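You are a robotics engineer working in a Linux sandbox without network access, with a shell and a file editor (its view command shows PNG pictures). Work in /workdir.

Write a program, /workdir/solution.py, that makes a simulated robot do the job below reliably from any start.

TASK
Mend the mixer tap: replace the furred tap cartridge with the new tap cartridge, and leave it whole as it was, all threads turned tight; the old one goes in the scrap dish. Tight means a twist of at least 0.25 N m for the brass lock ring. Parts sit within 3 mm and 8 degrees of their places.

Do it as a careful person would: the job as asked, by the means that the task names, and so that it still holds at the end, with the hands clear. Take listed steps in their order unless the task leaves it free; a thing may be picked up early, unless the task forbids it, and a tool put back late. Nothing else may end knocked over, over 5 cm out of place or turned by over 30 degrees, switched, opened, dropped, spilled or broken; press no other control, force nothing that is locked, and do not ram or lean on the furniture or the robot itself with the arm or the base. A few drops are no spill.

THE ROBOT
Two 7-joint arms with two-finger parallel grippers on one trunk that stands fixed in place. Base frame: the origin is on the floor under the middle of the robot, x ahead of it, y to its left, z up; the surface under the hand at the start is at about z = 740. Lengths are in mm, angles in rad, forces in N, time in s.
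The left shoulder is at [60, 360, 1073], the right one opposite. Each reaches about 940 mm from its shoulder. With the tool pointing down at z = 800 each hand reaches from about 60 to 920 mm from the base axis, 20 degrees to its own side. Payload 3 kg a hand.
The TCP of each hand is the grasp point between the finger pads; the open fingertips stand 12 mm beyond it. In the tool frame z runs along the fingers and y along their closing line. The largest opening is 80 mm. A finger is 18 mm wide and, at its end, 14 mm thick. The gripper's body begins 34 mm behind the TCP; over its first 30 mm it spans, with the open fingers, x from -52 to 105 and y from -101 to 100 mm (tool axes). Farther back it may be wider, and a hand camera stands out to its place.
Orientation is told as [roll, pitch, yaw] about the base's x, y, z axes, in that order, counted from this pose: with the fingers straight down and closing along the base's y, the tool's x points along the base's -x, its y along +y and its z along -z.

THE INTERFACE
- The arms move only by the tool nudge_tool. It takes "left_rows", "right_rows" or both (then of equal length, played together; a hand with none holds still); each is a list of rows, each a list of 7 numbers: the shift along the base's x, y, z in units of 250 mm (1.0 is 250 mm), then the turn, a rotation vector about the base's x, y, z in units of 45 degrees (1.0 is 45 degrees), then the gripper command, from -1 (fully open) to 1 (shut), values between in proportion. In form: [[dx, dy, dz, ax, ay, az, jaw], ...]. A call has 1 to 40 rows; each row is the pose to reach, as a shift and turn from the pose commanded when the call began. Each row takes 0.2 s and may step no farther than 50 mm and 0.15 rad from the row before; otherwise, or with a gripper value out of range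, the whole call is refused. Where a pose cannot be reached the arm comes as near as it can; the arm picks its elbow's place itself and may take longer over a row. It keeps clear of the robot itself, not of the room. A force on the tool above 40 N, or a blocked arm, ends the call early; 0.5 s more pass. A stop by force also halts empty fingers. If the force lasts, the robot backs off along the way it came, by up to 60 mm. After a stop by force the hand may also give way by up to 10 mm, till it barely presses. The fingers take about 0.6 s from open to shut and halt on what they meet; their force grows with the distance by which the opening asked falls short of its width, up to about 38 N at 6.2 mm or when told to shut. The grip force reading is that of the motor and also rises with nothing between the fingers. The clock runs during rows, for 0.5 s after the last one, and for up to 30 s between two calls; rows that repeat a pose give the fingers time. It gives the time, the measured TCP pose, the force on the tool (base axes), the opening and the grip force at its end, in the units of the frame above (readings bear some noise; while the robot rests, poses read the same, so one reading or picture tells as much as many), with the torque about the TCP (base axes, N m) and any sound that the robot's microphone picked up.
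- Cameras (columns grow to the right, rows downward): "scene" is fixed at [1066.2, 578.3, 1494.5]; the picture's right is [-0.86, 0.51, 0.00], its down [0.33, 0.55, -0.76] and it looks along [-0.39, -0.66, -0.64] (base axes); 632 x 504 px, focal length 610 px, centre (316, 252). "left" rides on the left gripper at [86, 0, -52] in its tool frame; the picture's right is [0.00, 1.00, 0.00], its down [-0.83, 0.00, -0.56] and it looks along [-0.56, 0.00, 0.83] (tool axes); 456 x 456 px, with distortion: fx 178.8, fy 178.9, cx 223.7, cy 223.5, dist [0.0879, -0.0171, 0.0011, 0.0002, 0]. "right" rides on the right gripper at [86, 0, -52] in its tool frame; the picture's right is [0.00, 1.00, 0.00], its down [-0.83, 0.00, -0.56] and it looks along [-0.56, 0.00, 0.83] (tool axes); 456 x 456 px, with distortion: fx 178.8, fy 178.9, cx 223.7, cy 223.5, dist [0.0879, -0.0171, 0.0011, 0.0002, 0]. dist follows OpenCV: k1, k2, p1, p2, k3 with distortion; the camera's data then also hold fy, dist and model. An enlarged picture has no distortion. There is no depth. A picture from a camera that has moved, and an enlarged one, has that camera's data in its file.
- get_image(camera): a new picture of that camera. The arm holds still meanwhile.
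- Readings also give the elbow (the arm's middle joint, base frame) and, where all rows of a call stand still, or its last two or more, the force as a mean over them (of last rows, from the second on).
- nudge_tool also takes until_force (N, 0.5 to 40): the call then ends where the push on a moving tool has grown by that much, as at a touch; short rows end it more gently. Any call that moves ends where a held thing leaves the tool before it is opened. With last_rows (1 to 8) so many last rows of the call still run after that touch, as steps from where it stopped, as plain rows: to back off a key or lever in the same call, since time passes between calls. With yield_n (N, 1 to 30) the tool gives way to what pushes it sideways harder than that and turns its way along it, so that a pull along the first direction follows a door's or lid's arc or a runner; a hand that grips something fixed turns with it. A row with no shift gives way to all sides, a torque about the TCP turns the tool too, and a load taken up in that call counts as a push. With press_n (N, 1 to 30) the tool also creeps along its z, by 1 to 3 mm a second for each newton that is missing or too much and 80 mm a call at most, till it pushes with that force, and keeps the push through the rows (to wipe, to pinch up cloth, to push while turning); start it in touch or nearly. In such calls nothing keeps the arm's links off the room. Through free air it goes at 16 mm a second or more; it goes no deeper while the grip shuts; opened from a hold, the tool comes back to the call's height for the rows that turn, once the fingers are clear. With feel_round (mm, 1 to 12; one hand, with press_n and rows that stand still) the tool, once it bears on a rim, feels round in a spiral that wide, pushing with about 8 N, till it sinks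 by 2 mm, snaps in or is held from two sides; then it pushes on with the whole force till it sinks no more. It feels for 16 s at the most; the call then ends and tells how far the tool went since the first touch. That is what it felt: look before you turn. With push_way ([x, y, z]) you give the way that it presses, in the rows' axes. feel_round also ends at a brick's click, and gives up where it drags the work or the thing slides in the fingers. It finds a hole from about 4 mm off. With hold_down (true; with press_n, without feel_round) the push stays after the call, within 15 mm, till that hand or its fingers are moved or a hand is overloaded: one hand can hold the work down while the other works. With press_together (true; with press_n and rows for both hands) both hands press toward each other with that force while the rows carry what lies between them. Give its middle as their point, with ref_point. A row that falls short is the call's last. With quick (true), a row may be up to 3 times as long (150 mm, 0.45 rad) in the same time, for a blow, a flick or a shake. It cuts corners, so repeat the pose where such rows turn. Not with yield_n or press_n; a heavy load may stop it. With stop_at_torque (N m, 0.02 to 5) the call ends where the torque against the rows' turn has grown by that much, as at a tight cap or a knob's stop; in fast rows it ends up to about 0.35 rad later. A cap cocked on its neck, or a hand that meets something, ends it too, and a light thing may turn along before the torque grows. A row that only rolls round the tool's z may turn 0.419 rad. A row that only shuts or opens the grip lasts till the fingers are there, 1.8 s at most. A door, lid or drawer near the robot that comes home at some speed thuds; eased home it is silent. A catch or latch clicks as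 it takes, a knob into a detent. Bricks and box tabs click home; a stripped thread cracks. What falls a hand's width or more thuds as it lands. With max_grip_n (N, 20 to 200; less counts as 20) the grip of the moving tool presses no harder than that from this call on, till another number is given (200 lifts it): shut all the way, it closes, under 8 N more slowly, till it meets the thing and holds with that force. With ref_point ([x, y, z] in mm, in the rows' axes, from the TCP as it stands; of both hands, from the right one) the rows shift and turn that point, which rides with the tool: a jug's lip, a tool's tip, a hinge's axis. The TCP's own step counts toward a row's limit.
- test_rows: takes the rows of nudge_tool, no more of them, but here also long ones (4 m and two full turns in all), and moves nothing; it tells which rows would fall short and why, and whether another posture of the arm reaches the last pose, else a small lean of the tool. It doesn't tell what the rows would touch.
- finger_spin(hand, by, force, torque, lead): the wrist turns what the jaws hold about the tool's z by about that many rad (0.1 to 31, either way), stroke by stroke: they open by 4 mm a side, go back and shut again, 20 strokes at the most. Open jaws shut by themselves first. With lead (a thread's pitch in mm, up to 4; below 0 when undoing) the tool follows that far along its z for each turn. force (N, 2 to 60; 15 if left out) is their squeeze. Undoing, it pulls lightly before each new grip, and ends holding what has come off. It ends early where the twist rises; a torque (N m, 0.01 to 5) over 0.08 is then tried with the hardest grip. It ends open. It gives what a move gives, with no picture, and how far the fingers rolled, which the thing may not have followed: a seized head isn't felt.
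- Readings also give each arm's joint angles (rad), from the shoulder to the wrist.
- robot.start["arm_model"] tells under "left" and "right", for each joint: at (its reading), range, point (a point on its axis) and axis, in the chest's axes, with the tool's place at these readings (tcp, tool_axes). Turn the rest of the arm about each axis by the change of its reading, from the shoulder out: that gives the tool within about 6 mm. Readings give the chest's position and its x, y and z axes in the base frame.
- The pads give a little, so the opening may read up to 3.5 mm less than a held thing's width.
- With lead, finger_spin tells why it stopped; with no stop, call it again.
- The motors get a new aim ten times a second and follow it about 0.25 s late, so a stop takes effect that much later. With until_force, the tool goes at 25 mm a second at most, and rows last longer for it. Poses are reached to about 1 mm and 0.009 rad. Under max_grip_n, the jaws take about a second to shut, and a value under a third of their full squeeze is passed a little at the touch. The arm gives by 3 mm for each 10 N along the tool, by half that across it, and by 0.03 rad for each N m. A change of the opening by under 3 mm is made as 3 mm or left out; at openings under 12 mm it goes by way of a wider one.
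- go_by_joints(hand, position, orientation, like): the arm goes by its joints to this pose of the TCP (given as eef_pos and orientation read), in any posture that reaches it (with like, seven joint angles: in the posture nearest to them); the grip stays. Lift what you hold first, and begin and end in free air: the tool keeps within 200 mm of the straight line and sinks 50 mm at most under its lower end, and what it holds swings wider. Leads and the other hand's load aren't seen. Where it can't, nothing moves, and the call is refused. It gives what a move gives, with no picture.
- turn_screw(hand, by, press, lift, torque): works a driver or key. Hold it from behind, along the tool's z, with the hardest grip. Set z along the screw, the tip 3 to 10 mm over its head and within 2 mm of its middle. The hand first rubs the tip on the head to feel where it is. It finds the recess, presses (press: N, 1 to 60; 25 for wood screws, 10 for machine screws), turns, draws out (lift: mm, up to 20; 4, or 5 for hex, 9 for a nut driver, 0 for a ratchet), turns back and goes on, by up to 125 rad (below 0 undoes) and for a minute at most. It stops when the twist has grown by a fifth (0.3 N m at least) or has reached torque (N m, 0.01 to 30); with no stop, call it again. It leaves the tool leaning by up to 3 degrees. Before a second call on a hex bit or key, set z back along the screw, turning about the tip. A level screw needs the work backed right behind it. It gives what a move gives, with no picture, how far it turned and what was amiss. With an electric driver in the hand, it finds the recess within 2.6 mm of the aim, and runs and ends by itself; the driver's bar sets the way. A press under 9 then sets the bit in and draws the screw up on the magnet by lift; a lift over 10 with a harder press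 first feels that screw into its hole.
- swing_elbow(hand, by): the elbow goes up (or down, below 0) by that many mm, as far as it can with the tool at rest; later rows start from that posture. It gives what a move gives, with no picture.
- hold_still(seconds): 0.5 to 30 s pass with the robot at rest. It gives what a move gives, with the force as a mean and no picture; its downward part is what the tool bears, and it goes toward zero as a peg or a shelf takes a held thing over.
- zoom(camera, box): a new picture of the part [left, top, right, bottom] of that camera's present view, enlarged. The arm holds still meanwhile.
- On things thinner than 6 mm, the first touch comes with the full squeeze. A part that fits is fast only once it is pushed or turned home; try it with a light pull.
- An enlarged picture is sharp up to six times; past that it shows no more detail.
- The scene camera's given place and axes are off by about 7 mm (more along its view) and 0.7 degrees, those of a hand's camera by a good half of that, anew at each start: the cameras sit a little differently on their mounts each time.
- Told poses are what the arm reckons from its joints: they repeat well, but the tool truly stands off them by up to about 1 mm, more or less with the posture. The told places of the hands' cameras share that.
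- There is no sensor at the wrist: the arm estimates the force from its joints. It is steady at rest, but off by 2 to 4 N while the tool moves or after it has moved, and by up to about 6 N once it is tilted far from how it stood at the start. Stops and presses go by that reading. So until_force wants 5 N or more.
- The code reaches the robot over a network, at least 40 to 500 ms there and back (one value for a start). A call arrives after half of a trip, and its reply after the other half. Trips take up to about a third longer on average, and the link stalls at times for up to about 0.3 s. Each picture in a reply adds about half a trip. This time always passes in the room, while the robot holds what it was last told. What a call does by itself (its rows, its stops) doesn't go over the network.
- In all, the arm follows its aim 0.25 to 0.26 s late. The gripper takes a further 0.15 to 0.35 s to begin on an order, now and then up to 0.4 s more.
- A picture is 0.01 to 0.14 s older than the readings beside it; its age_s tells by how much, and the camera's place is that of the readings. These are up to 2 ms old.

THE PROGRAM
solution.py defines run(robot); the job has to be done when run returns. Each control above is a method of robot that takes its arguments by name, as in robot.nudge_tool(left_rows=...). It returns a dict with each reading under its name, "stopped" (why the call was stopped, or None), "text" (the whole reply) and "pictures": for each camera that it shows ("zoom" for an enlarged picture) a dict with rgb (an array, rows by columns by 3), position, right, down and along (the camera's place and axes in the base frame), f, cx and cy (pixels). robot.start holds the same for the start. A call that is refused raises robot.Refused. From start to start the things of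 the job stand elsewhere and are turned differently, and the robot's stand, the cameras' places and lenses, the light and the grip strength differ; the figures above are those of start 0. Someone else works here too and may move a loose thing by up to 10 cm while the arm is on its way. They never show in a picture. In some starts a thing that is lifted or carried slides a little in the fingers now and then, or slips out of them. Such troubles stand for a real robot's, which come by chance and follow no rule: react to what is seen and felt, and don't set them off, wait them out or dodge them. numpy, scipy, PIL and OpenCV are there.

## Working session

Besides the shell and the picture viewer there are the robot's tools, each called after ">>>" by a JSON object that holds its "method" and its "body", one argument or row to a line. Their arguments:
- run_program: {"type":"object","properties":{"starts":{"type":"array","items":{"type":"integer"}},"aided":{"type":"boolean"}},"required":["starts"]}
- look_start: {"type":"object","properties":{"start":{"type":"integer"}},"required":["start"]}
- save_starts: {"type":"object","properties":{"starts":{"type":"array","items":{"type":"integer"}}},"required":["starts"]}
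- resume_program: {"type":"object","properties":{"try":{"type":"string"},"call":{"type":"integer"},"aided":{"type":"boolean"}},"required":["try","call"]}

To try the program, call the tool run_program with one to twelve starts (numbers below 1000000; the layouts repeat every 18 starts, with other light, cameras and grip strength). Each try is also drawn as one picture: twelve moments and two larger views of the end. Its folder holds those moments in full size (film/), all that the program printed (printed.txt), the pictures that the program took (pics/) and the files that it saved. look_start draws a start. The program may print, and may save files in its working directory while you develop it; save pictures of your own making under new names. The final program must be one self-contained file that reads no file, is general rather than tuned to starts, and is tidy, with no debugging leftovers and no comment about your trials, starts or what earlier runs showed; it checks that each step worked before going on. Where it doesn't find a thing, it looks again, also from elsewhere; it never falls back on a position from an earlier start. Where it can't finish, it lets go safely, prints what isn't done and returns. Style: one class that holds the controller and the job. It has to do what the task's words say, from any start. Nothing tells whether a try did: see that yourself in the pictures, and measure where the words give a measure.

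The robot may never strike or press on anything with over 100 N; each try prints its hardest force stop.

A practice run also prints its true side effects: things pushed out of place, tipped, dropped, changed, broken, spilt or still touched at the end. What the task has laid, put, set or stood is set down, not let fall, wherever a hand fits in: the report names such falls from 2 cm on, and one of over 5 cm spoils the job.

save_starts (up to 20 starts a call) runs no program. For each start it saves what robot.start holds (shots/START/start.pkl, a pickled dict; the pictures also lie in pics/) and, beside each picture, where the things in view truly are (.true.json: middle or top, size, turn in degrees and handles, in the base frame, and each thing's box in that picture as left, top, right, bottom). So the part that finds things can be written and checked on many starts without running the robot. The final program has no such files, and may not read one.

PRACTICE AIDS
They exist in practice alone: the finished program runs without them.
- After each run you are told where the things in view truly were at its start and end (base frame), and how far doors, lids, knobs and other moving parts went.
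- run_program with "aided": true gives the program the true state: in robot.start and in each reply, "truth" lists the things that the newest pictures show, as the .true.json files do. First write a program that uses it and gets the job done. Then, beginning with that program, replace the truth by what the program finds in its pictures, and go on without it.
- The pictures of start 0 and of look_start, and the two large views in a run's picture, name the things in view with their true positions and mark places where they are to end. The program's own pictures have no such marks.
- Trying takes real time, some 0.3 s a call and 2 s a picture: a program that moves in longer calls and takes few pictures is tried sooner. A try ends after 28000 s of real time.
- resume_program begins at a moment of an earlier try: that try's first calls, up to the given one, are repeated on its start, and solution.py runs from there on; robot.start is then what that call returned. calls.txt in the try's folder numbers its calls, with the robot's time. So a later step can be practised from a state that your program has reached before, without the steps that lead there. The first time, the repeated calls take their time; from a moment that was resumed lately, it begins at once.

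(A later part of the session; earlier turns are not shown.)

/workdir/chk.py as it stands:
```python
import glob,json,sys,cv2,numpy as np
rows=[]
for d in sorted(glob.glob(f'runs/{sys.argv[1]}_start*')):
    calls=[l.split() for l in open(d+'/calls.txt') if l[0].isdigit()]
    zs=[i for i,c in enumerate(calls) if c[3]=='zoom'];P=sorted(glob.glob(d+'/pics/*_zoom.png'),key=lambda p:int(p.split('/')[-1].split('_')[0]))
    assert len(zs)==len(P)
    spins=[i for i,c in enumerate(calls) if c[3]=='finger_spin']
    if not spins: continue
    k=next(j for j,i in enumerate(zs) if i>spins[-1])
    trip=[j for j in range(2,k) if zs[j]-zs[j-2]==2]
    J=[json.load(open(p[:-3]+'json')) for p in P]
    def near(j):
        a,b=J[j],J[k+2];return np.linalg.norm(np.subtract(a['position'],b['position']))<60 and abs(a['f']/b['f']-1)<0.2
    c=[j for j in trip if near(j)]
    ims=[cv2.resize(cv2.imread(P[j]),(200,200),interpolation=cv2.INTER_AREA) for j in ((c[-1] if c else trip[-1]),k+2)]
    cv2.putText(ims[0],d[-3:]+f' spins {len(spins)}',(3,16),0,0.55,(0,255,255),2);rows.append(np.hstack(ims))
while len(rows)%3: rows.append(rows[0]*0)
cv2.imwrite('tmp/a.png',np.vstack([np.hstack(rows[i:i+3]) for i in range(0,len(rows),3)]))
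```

View /workdir/tmp/a.png

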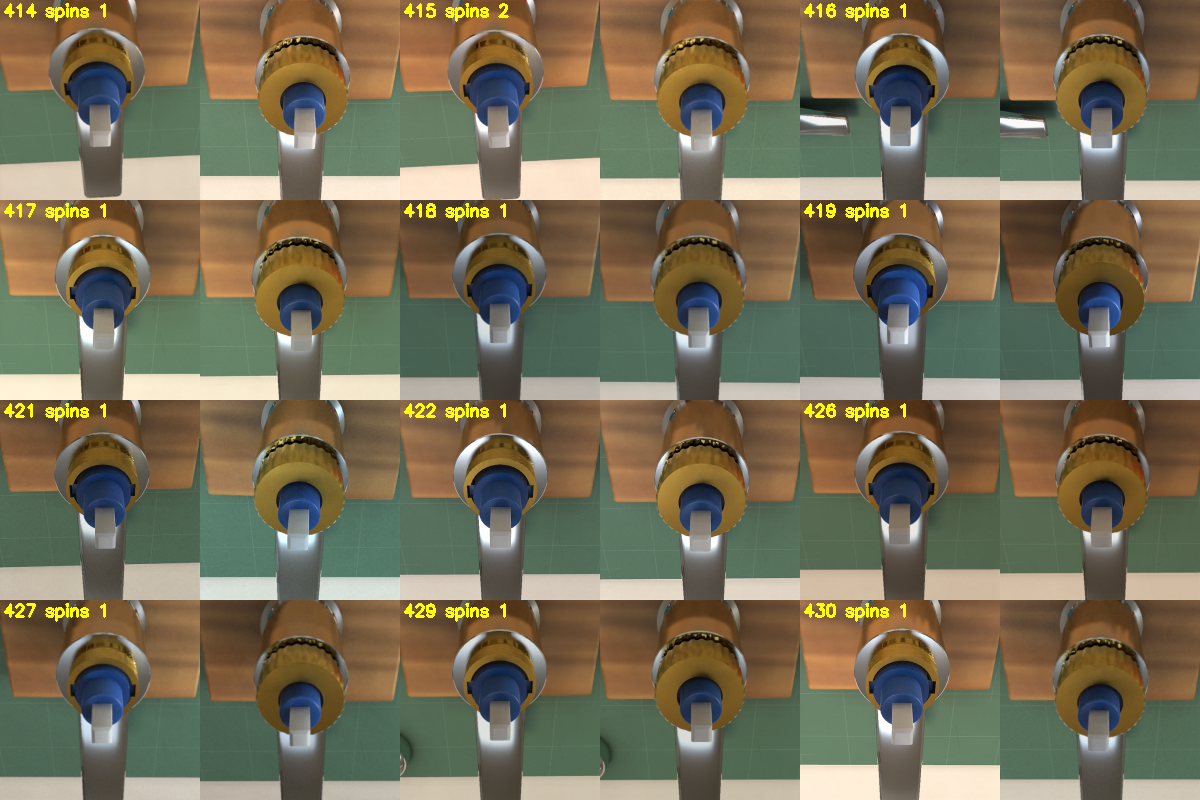

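>>> {"method": "run_program", "body": {
  "starts": [420,423,424,425,428,431,438,441,442,443,446,449]
}}

```text
start 420: the program ran to its end; ended at 489 s after 293 calls; force stops 0; side effects: none; picture: runs/043_start420/film.png
truly, at the start (base frame, mm): new tap cartridge middle [748.0, -164.0, 783.0], turned 36.0 degrees; chrome dome middle [774.0, 40.0, 877.0], turned 90.0 degrees; tap lever middle [801.0, 40.0, 910.0], turned 90.0 degrees; mixer scrap top [739.0, 205.0, 756.0], turned 90.0 degrees; mixer tap leaflet middle [548.0, 63.0, 873.0], turned 91.0 degrees; scrap dish middle [739.0, 205.0, 763.0], turned 90.0 degrees; teal t-shirt middle [693.0, -428.0, 776.0], its own corners (two of the hem, then the upper outer ends) [[689.0, -349.0, 745.0], [697.0, -421.0, 745.0], [595.0, -477.0, 745.0], [770.0, -373.0, 745.0]], the middle of its top edge [670.0, -512.0, 749.0], 21% lying open
truly, at the end (base frame, mm): new tap cartridge middle [775.0, 40.0, 880.0], turned 92.0 degrees; chrome dome middle [775.0, 39.0, 877.0], turned 90.0 degrees; tap lever middle [802.0, 39.0, 910.0], turned 90.0 degrees; furred tap cartridge middle [739.0, 204.0, 787.0], turned 90.0 degrees; mixer scrap top [739.0, 205.0, 756.0], turned 90.0 degrees; teal t-shirt middle [693.0, -428.0, 776.0], its own corners (two of the hem, then the upper outer ends) [[689.0, -349.0, 745.0], [697.0, -421.0, 745.0], [595.0, -477.0, 745.0], [770.0, -373.0, 745.0]], the middle of its top edge [670.0, -512.0, 749.0], 21% lying open; ironing tray middle [684.0, -425.0, 755.0], turned 180.0 degrees
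The tap is mended.

start 423: the program ran to its end; ended at 564 s after 294 calls; force stops 0; side effects: none; picture: runs/043_start423/film.png
truly, at the start (base frame, mm): new tap cartridge middle [749.0, -71.0, 783.0], turned -58.0 degrees; chrome dome middle [724.0, 40.0, 877.0], turned 90.0 degrees; tap lever middle [751.0, 40.0, 910.0], turned 90.0 degrees; mixer scrap top [689.0, 205.0, 756.0], turned 90.0 degrees; mixer tap leaflet middle [501.0, 34.0, 873.0], turned 91.0 degrees; scrap dish middle [689.0, 205.0, 763.0], turned 90.0 degrees; mixer tap body middle [752.0, 40.0, 813.0], turned 90.0 degrees; teal t-shirt middle [643.0, -428.0, 776.0], its own corners (two of the hem, then the upper outer ends) [[639.0, -349.0, 745.0], [647.0, -421.0, 745.0], [545.0, -477.0, 745.0], [720.0, -373.0, 745.0]], the middle of its top edge [620.0, -512.0, 749.0], 21% lying open; ironing tray middle [634.0, -425.0, 755.0], turned 180.0 degrees; tap mending board middle [759.0, 40.0, 746.0], turned 90.0 degrees
truly, at the end (base frame, mm): new tap cartridge middle [724.0, 39.0, 880.0], turned -91.0 degrees; chrome dome middle [724.0, 39.0, 877.0], turned 91.0 degrees; tap lever middle [751.0, 40.0, 910.0], turned 90.0 degrees; furred tap cartridge middle [689.0, 204.0, 787.0], turned 90.0 degrees; mixer scrap top [689.0, 205.0, 756.0], turned 90.0 degrees; teal t-shirt middle [643.0, -428.0, 776.0], its own corners (two of the hem, then the upper outer ends) [[639.0, -349.0, 745.0], [647.0, -421.0, 745.0], [545.0, -477.0, 745.0], [720.0, -373.0, 745.0]], the middle of its top edge [620.0, -512.0, 749.0], 21% lying open; ironing tray middle [634.0, -425.0, 755.0], turned 180.0 degrees
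The tap is mended.

start 424: the program ran to its end; ended at 550 s after 290 calls; force stops 0; side effects: none; picture: runs/043_start424/film.png
truly, at the start (base frame, mm): new tap cartridge middle [715.0, -218.0, 783.0], turned -38.0 degrees; chrome dome middle [724.0, -60.0, 877.0], turned 90.0 degrees; tap lever middle [751.0, -60.0, 910.0], turned 90.0 degrees; mixer scrap top [689.0, 105.0, 756.0], turned 90.0 degrees; mixer tap leaflet middle [494.0, -42.0, 873.0], turned 90.0 degrees; scrap dish middle [689.0, 105.0, 763.0], turned 90.0 degrees
truly, at the end (base frame, mm): new tap cartridge middle [723.0, -59.0, 880.0], turned -91.0 degrees; chrome dome middle [724.0, -59.0, 877.0], turned 90.0 degrees; tap lever middle [750.0, -59.0, 910.0], turned 89.0 degrees; furred tap cartridge middle [689.0, 106.0, 787.0], turned 90.0 degrees; mixer scrap top [689.0, 105.0, 756.0], turned 90.0 degrees; teal t-shirt middle [643.0, -528.0, 776.0], its own corners (two of the hem, then the upper outer ends) [[639.0, -449.0, 745.0], [647.0, -521.0, 745.0], [545.0, -577.0, 745.0], [720.0, -473.0, 745.0]], the middle of its top edge [620.0, -612.0, 749.0], 21% lying open; ironing tray middle [634.0, -525.0, 755.0], turned 180.0 degrees
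The tap is mended.

start 425: the program ran to its end; ended at 472 s after 287 calls; force stops 0; side effects: none; picture: runs/043_start425/film.png
truly, at the start (base frame, mm): new tap cartridge middle [688.0, -101.0, 783.0], turned 18.0 degrees; chrome dome middle [674.0, 90.0, 877.0], turned 90.0 degrees; tap lever middle [701.0, 90.0, 910.0], turned 90.0 degrees; mixer scrap top [639.0, 255.0, 756.0], turned 90.0 degrees; mixer tap leaflet middle [456.0, 86.0, 873.0], turned 90.0 degrees; teal t-shirt middle [593.0, -378.0, 776.0], its own corners (two of the hem, then the upper outer ends) [[589.0, -299.0, 745.0], [597.0, -371.0, 745.0], [495.0, -427.0, 745.0], [670.0, -323.0, 745.0]], the middle of its top edge [570.0, -462.0, 749.0], 21% lying open; ironing tray middle [584.0, -375.0, 755.0], turned 180.0 degrees; mixer tap body middle [702.0, 90.0, 813.0], turned 90.0 degrees; scrap dish middle [639.0, 255.0, 763.0], turned 90.0 degrees
truly, at the end (base frame, mm): new tap cartridge middle [674.0, 89.0, 880.0], turned 90.0 degrees; chrome dome middle [674.0, 89.0, 877.0], turned 90.0 degrees; tap lever middle [700.0, 90.0, 910.0], turned 90.0 degrees; furred tap cartridge middle [639.0, 255.0, 787.0], turned 90.0 degrees; mixer scrap top [639.0, 255.0, 756.0], turned 90.0 degrees; teal t-shirt middle [593.0, -378.0, 776.0], its own corners (two of the hem, then the upper outer ends) [[589.0, -299.0, 745.0], [597.0, -371.0, 745.0], [495.0, -427.0, 745.0], [670.0, -323.0, 745.0]], the middle of its top edge [570.0, -462.0, 749.0], 21% lying open; ironing tray middle [584.0, -375.0, 755.0], turned 180.0 degrees; scrap dish middle [639.0, 255.0, 763.0], turned 90.0 degrees
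The tap is mended.

start 428: the program ran to its end; ended at 519 s after 292 calls; force stops 0; side effects: none; picture: runs/043_start428/film.png
truly, at the start (base frame, mm): new tap cartridge middle [653.0, -169.0, 783.0], turned -85.0 degrees; chrome dome middle [724.0, -60.0, 877.0], turned 90.0 degrees; tap lever middle [751.0, -60.0, 910.0], turned 90.0 degrees; mixer scrap top [689.0, 105.0, 756.0], turned 90.0 degrees; mixer tap leaflet middle [492.0, -85.0, 873.0], turned 87.0 degrees; scrap dish middle [689.0, 105.0, 763.0], turned 90.0 degrees; mixer tap body middle [752.0, -60.0, 813.0], turned 90.0 degrees
truly, at the end (base frame, mm): new tap cartridge middle [723.0, -59.0, 880.0], turned 90.0 degrees; chrome dome middle [723.0, -59.0, 877.0], turned 90.0 degrees; tap lever middle [750.0, -59.0, 910.0], turned 90.0 degrees; furred tap cartridge middle [688.0, 106.0, 787.0], turned 90.0 degrees; mixer scrap top [689.0, 105.0, 756.0], turned 90.0 degrees; teal t-shirt middle [643.0, -528.0, 776.0], its own corners (two of the hem, then the upper outer ends) [[639.0, -449.0, 745.0], [647.0, -521.0, 745.0], [545.0, -577.0, 745.0], [720.0, -473.0, 745.0]], the middle of its top edge [620.0, -612.0, 749.0], 21% lying open; ironing tray middle [634.0, -525.0, 755.0], turned 180.0 degrees
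The tap is mended.

start 431: the program ran to its end; ended at 524 s after 287 calls; force stops 0; side effects: none; picture: runs/043_start431/film.png
truly, at the start (base frame, mm): new tap cartridge middle [787.0, -139.0, 783.0], turned 71.0 degrees; chrome dome middle [774.0, 40.0, 877.0], turned 90.0 degrees; tap lever middle [801.0, 40.0, 910.0], turned 90.0 degrees; mixer scrap top [739.0, 205.0, 756.0], turned 90.0 degrees; mixer tap leaflet middle [539.0, 25.0, 873.0], turned 92.0 degrees; scrap dish middle [739.0, 205.0, 763.0], turned 90.0 degrees
truly, at the end (base frame, mm): new tap cartridge middle [774.0, 41.0, 880.0], turned 89.0 degrees; chrome dome middle [774.0, 40.0, 877.0], turned 90.0 degrees; tap lever middle [801.0, 40.0, 910.0], turned 90.0 degrees; furred tap cartridge middle [738.0, 206.0, 787.0], turned 91.0 degrees; mixer scrap top [739.0, 205.0, 756.0], turned 90.0 degrees; teal t-shirt middle [693.0, -428.0, 776.0], its own corners (two of the hem, then the upper outer ends) [[689.0, -349.0, 745.0], [697.0, -421.0, 745.0], [595.0, -477.0, 745.0], [770.0, -373.0, 745.0]], the middle of its top edge [670.0, -512.0, 749.0], 21% lying open; ironing tray middle [684.0, -425.0, 755.0], turned 180.0 degrees
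The tap is mended.

start 438: the program ran to its end; ended at 482 s after 290 calls; force stops 0; side effects: none; picture: runs/043_start438/film.png
truly, at the start (base frame, mm): new tap cartridge middle [748.0, -164.0, 783.0], turned 36.0 degrees; chrome dome middle [774.0, 40.0, 877.0], turned 90.0 degrees; tap lever middle [801.0, 40.0, 910.0], turned 90.0 degrees; mixer scrap top [739.0, 205.0, 756.0], turned 90.0 degrees; mixer tap leaflet middle [548.0, 64.0, 873.0], turned 91.0 degrees; teal t-shirt middle [693.0, -428.0, 776.0], its own corners (two of the hem, then the upper outer ends) [[689.0, -349.0, 745.0], [697.0, -421.0, 745.0], [595.0, -477.0, 745.0], [770.0, -373.0, 745.0]], the middle of its top edge [670.0, -512.0, 749.0], 21% lying open; ironing tray middle [684.0, -425.0, 755.0], turned 180.0 degrees
truly, at the end (base frame, mm): new tap cartridge middle [774.0, 41.0, 880.0], turned 91.0 degrees; chrome dome middle [774.0, 41.0, 877.0], turned 90.0 degrees; tap lever middle [800.0, 41.0, 910.0], turned 91.0 degrees; furred tap cartridge middle [738.0, 206.0, 787.0], turned 90.0 degrees; mixer scrap top [739.0, 205.0, 756.0], turned 90.0 degrees; teal t-shirt middle [693.0, -428.0, 776.0], its own corners (two of the hem, then the upper outer ends) [[689.0, -349.0, 745.0], [697.0, -421.0, 745.0], [595.0, -477.0, 745.0], [770.0, -373.0, 745.0]], the middle of its top edge [670.0, -512.0, 749.0], 21% lying open; ironing tray middle [684.0, -425.0, 755.0], turned 180.0 degrees
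The tap is mended.

start 441: the program ran to its end; ended at 585 s after 310 calls; force stops 0; side effects: none; picture: runs/043_start441/film.png
truly, at the start (base frame, mm): new tap cartridge middle [749.0, -71.0, 783.0], turned -58.0 degrees; chrome dome middle [724.0, 40.0, 877.0], turned 90.0 degrees; tap lever middle [751.0, 40.0, 910.0], turned 90.0 degrees; mixer scrap top [689.0, 205.0, 756.0], turned 90.0 degrees; teal t-shirt middle [643.0, -428.0, 776.0], its own corners (two of the hem, then the upper outer ends) [[639.0, -349.0, 745.0], [647.0, -421.0, 745.0], [545.0, -477.0, 745.0], [720.0, -373.0, 745.0]], the middle of its top edge [620.0, -512.0, 749.0], 21% lying open; mixer tap leaflet middle [501.0, 34.0, 873.0], turned 91.0 degrees; scrap dish middle [689.0, 205.0, 763.0], turned 90.0 degrees; ironing tray middle [634.0, -425.0, 755.0], turned 180.0 degrees
truly, at the end (base frame, mm): new tap cartridge middle [724.0, 42.0, 880.0], turned -91.0 degrees; chrome dome middle [724.0, 42.0, 877.0], turned 146.0 degrees; tap lever middle [751.0, 42.0, 910.0], turned 91.0 degrees; furred tap cartridge middle [690.0, 205.0, 787.0], turned 90.0 degrees; mixer scrap top [689.0, 205.0, 756.0], turned 90.0 degrees; teal t-shirt middle [643.0, -428.0, 776.0], its own corners (two of the hem, then the upper outer ends) [[639.0, -349.0, 745.0], [647.0, -421.0, 745.0], [545.0, -477.0, 745.0], [720.0, -373.0, 745.0]], the middle of its top edge [620.0, -512.0, 749.0], 21% lying open; ironing tray middle [634.0, -425.0, 755.0], turned 180.0 degrees
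Mishap: the dome slipped out of the fingers
The tap is mended.

start 442: the program ran to its end; ended at 507 s after 290 calls; force stops 0; side effects: none; picture: runs/043_start442/film.png
truly, at the start (base frame, mm): new tap cartridge middle [715.0, -218.0, 783.0], turned -38.0 degrees; chrome dome middle [724.0, -60.0, 877.0], turned 90.0 degrees; tap lever middle [751.0, -60.0, 910.0], turned 90.0 degrees; mixer scrap top [689.0, 105.0, 756.0], turned 90.0 degrees; mixer tap leaflet middle [494.0, -42.0, 873.0], turned 90.0 degrees; scrap dish middle [689.0, 105.0, 763.0], turned 90.0 degrees
truly, at the end (base frame, mm): new tap cartridge middle [724.0, -60.0, 880.0], turned -90.0 degrees; chrome dome middle [724.0, -60.0, 877.0], turned 90.0 degrees; tap lever middle [750.0, -60.0, 910.0], turned 90.0 degrees; furred tap cartridge middle [690.0, 106.0, 787.0], turned 90.0 degrees; mixer scrap top [689.0, 105.0, 756.0], turned 90.0 degrees; teal t-shirt middle [643.0, -528.0, 776.0], its own corners (two of the hem, then the upper outer ends) [[639.0, -449.0, 745.0], [647.0, -521.0, 745.0], [545.0, -577.0, 745.0], [720.0, -473.0, 745.0]], the middle of its top edge [620.0, -612.0, 749.0], 21% lying open; ironing tray middle [634.0, -525.0, 755.0], turned 180.0 degrees
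The tap is mended.

start 443: the program ran to its end; ended at 526 s after 294 calls; force stops 0; side effects: none; picture: runs/043_start443/film.png
truly, at the start (base frame, mm): new tap cartridge middle [688.0, -101.0, 783.0], turned 18.0 degrees; chrome dome middle [674.0, 90.0, 877.0], turned 90.0 degrees; tap lever middle [701.0, 90.0, 910.0], turned 90.0 degrees; mixer scrap top [639.0, 255.0, 756.0], turned 90.0 degrees; mixer tap leaflet middle [456.0, 86.0, 873.0], turned 90.0 degrees; scrap dish middle [639.0, 255.0, 763.0], turned 90.0 degrees; teal t-shirt middle [593.0, -378.0, 776.0], its own corners (two of the hem, then the upper outer ends) [[589.0, -299.0, 745.0], [597.0, -371.0, 745.0], [495.0, -427.0, 745.0], [670.0, -323.0, 745.0]], the middle of its top edge [570.0, -462.0, 749.0], 21% lying open; ironing tray middle [584.0, -375.0, 755.0], turned 180.0 degrees; mixer tap body middle [702.0, 90.0, 813.0], turned 90.0 degrees; tap mending board middle [709.0, 90.0, 746.0], turned 90.0 degrees
truly, at the end (base frame, mm): new tap cartridge middle [675.0, 90.0, 880.0], turned 91.0 degrees; chrome dome middle [674.0, 90.0, 877.0], turned 91.0 degrees; tap lever middle [701.0, 90.0, 910.0], turned 90.0 degrees; furred tap cartridge middle [640.0, 256.0, 787.0], turned 90.0 degrees; mixer scrap top [639.0, 255.0, 756.0], turned 90.0 degrees; teal t-shirt middle [593.0, -378.0, 776.0], its own corners (two of the hem, then the upper outer ends) [[589.0, -299.0, 745.0], [597.0, -371.0, 745.0], [495.0, -427.0, 745.0], [670.0, -323.0, 745.0]], the middle of its top edge [570.0, -462.0, 749.0], 21% lying open; ironing tray middle [584.0, -375.0, 755.0], turned 180.0 degrees; scrap dish middle [639.0, 255.0, 763.0], turned 90.0 degrees
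The tap is mended.

start 446: the program ran to its end; ended at 574 s after 300 calls; force stops 0; side effects: none; picture: runs/043_start446/film.png
truly, at the start (base frame, mm): new tap cartridge middle [653.0, -169.0, 783.0], turned -85.0 degrees; chrome dome middle [724.0, -60.0, 877.0], turned 90.0 degrees; tap lever middle [751.0, -60.0, 910.0], turned 90.0 degrees; mixer scrap top [689.0, 105.0, 756.0], turned 90.0 degrees; scrap dish middle [689.0, 105.0, 763.0], turned 90.0 degrees; mixer tap leaflet middle [492.0, -85.0, 873.0], turned 87.0 degrees; teal t-shirt middle [643.0, -528.0, 776.0], its own corners (two of the hem, then the upper outer ends) [[639.0, -449.0, 745.0], [647.0, -521.0, 745.0], [545.0, -577.0, 745.0], [720.0, -473.0, 745.0]], the middle of its top edge [620.0, -612.0, 749.0], 21% lying open; mixer tap body middle [752.0, -60.0, 813.0], turned 90.0 degrees
truly, at the end (base frame, mm): new tap cartridge middle [724.0, -59.0, 880.0], turned 90.0 degrees; chrome dome middle [724.0, -59.0, 877.0], turned 89.0 degrees; tap lever middle [751.0, -60.0, 910.0], turned 89.0 degrees; furred tap cartridge middle [687.0, 105.0, 787.0], turned 90.0 degrees; mixer scrap top [689.0, 105.0, 756.0], turned 90.0 degrees; teal t-shirt middle [643.0, -528.0, 776.0], its own corners (two of the hem, then the upper outer ends) [[639.0, -449.0, 745.0], [647.0, -521.0, 745.0], [545.0, -577.0, 745.0], [720.0, -473.0, 745.0]], the middle of its top edge [620.0, -612.0, 749.0], 21% lying open; ironing tray middle [634.0, -525.0, 755.0], turned 180.0 degrees
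The tap is mended.

start 449: the program ran to its end; ended at 467 s after 285 calls; force stops 0; side effects: none; picture: runs/043_start449/film.png
truly, at the start (base frame, mm): new tap cartridge middle [787.0, -139.0, 783.0], turned 71.0 degrees; chrome dome middle [774.0, 40.0, 877.0], turned 90.0 degrees; tap lever middle [801.0, 40.0, 910.0], turned 90.0 degrees; mixer scrap top [739.0, 205.0, 756.0], turned 90.0 degrees; mixer tap leaflet middle [539.0, 25.0, 873.0], turned 92.0 degrees; teal t-shirt middle [693.0, -428.0, 776.0], its own corners (two of the hem, then the upper outer ends) [[689.0, -349.0, 745.0], [697.0, -421.0, 745.0], [595.0, -477.0, 745.0], [770.0, -373.0, 745.0]], the middle of its top edge [670.0, -512.0, 749.0], 21% lying open
truly, at the end (base frame, mm): new tap cartridge middle [775.0, 40.0, 880.0], turned 91.0 degrees; chrome dome middle [774.0, 40.0, 877.0], turned 89.0 degrees; tap lever middle [801.0, 40.0, 910.0], turned 90.0 degrees; furred tap cartridge middle [739.0, 205.0, 787.0], turned 90.0 degrees; mixer scrap top [739.0, 205.0, 756.0], turned 90.0 degrees; teal t-shirt middle [693.0, -428.0, 776.0], its own corners (two of the hem, then the upper outer ends) [[689.0, -349.0, 745.0], [697.0, -421.0, 745.0], [595.0, -477.0, 745.0], [770.0, -373.0, 745.0]], the middle of its top edge [670.0, -512.0, 749.0], 21% lying open; ironing tray middle [684.0, -425.0, 755.0], turned 180.0 degrees
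The tap is mended.
```

```bash
cd /workdir && python3 chk.py 043; cmp solution.py runs/043_start449/solution.py && cmp solution.py runs/042_start414/solution.py && echo same; cp solution.py keep_043.py; grep -nE "open\(|note\(|truth|pickle|json|DROP|#" solution.py | grep -v -- "-----" | cut -c1-130; python3 - <<'EOF'
import ast,re
s=open('/workdir/solution.py').read();t=ast.parse(s)
names=[n.name for n in ast.walk(t) if isinstance(n,(ast.FunctionDef,ast.ClassDef))]+[x.id for n in t.body if isinstance(n,ast.Assign) for g in n.targets for x in ast.walk(g) if isinstance(x,ast.Name)]
print('unused:',[n for n in names if len(re.findall(r'\b'+n+r'\b',s))<2],'classes:',[n.name for n in t.body if isinstance(n,ast.ClassDef)])
EOF
```

```text
same
19:# Where a thing is: the middle of its foot and its attitude.
21:# A picture without distortion: the camera's place, its axes as columns, focal length and centre.
23:# How a thing looks. outside, bore: (height, radius) profiles of a turned body; rims: its sharp circles as
24:# (height, radius[, y]); boxes: (x from, x to, y from, y to, z from, z to); lines: further edges as runs of points.
26:# How a part is handled. layer: how many others lie under it on the tap; seat: the height of its foot there;
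27:# hold: that of the grip over its foot; width: what the shut fingers read; opening: that with which they come.
29:# Where the TCP goes to grip a part, with which yaw and opening, and what the shut fingers may read there.
31:# How the shut fingertips push a part: where the TCP starts, how it moves, and the hand's yaw and tilt.
33:# How a thing is looked for: its colour if that is its own, its middle and radius, the yaw after which it looks
34:# the same again, the least score of its edges, and the attitudes (turns about z, x, y) that a fall may leave it in.
50:# Its side edges and the printed frames of its lower half as (y, way up, y, way up).
85:# The room that each thing takes up, as boxes.
116:# Points on the gripper's body and on the wrist, in the tool's frame.
1165:            self.lay_in_the_open(hand, name)
1169:    def lay_in_the_open(self, hand, name):
unused: ['__init__'] classes: ['TapMender']
```

View /workdir/tmp/a.png

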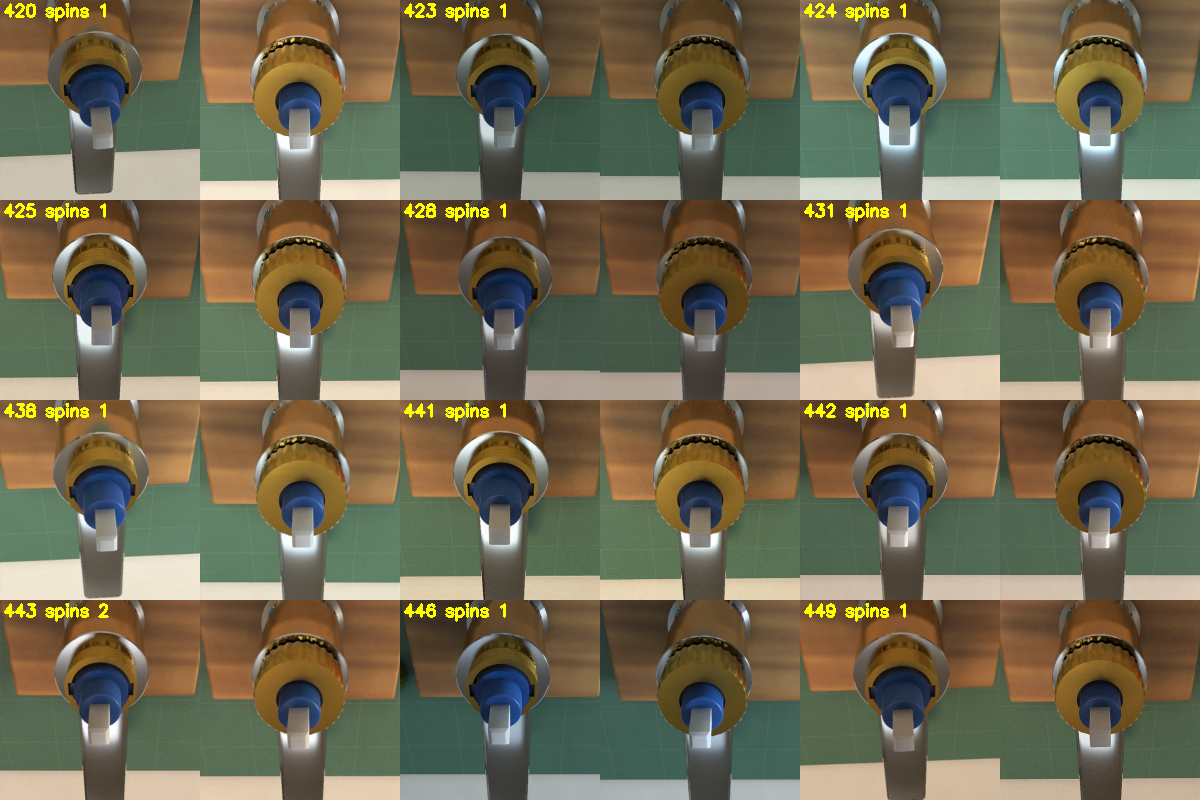

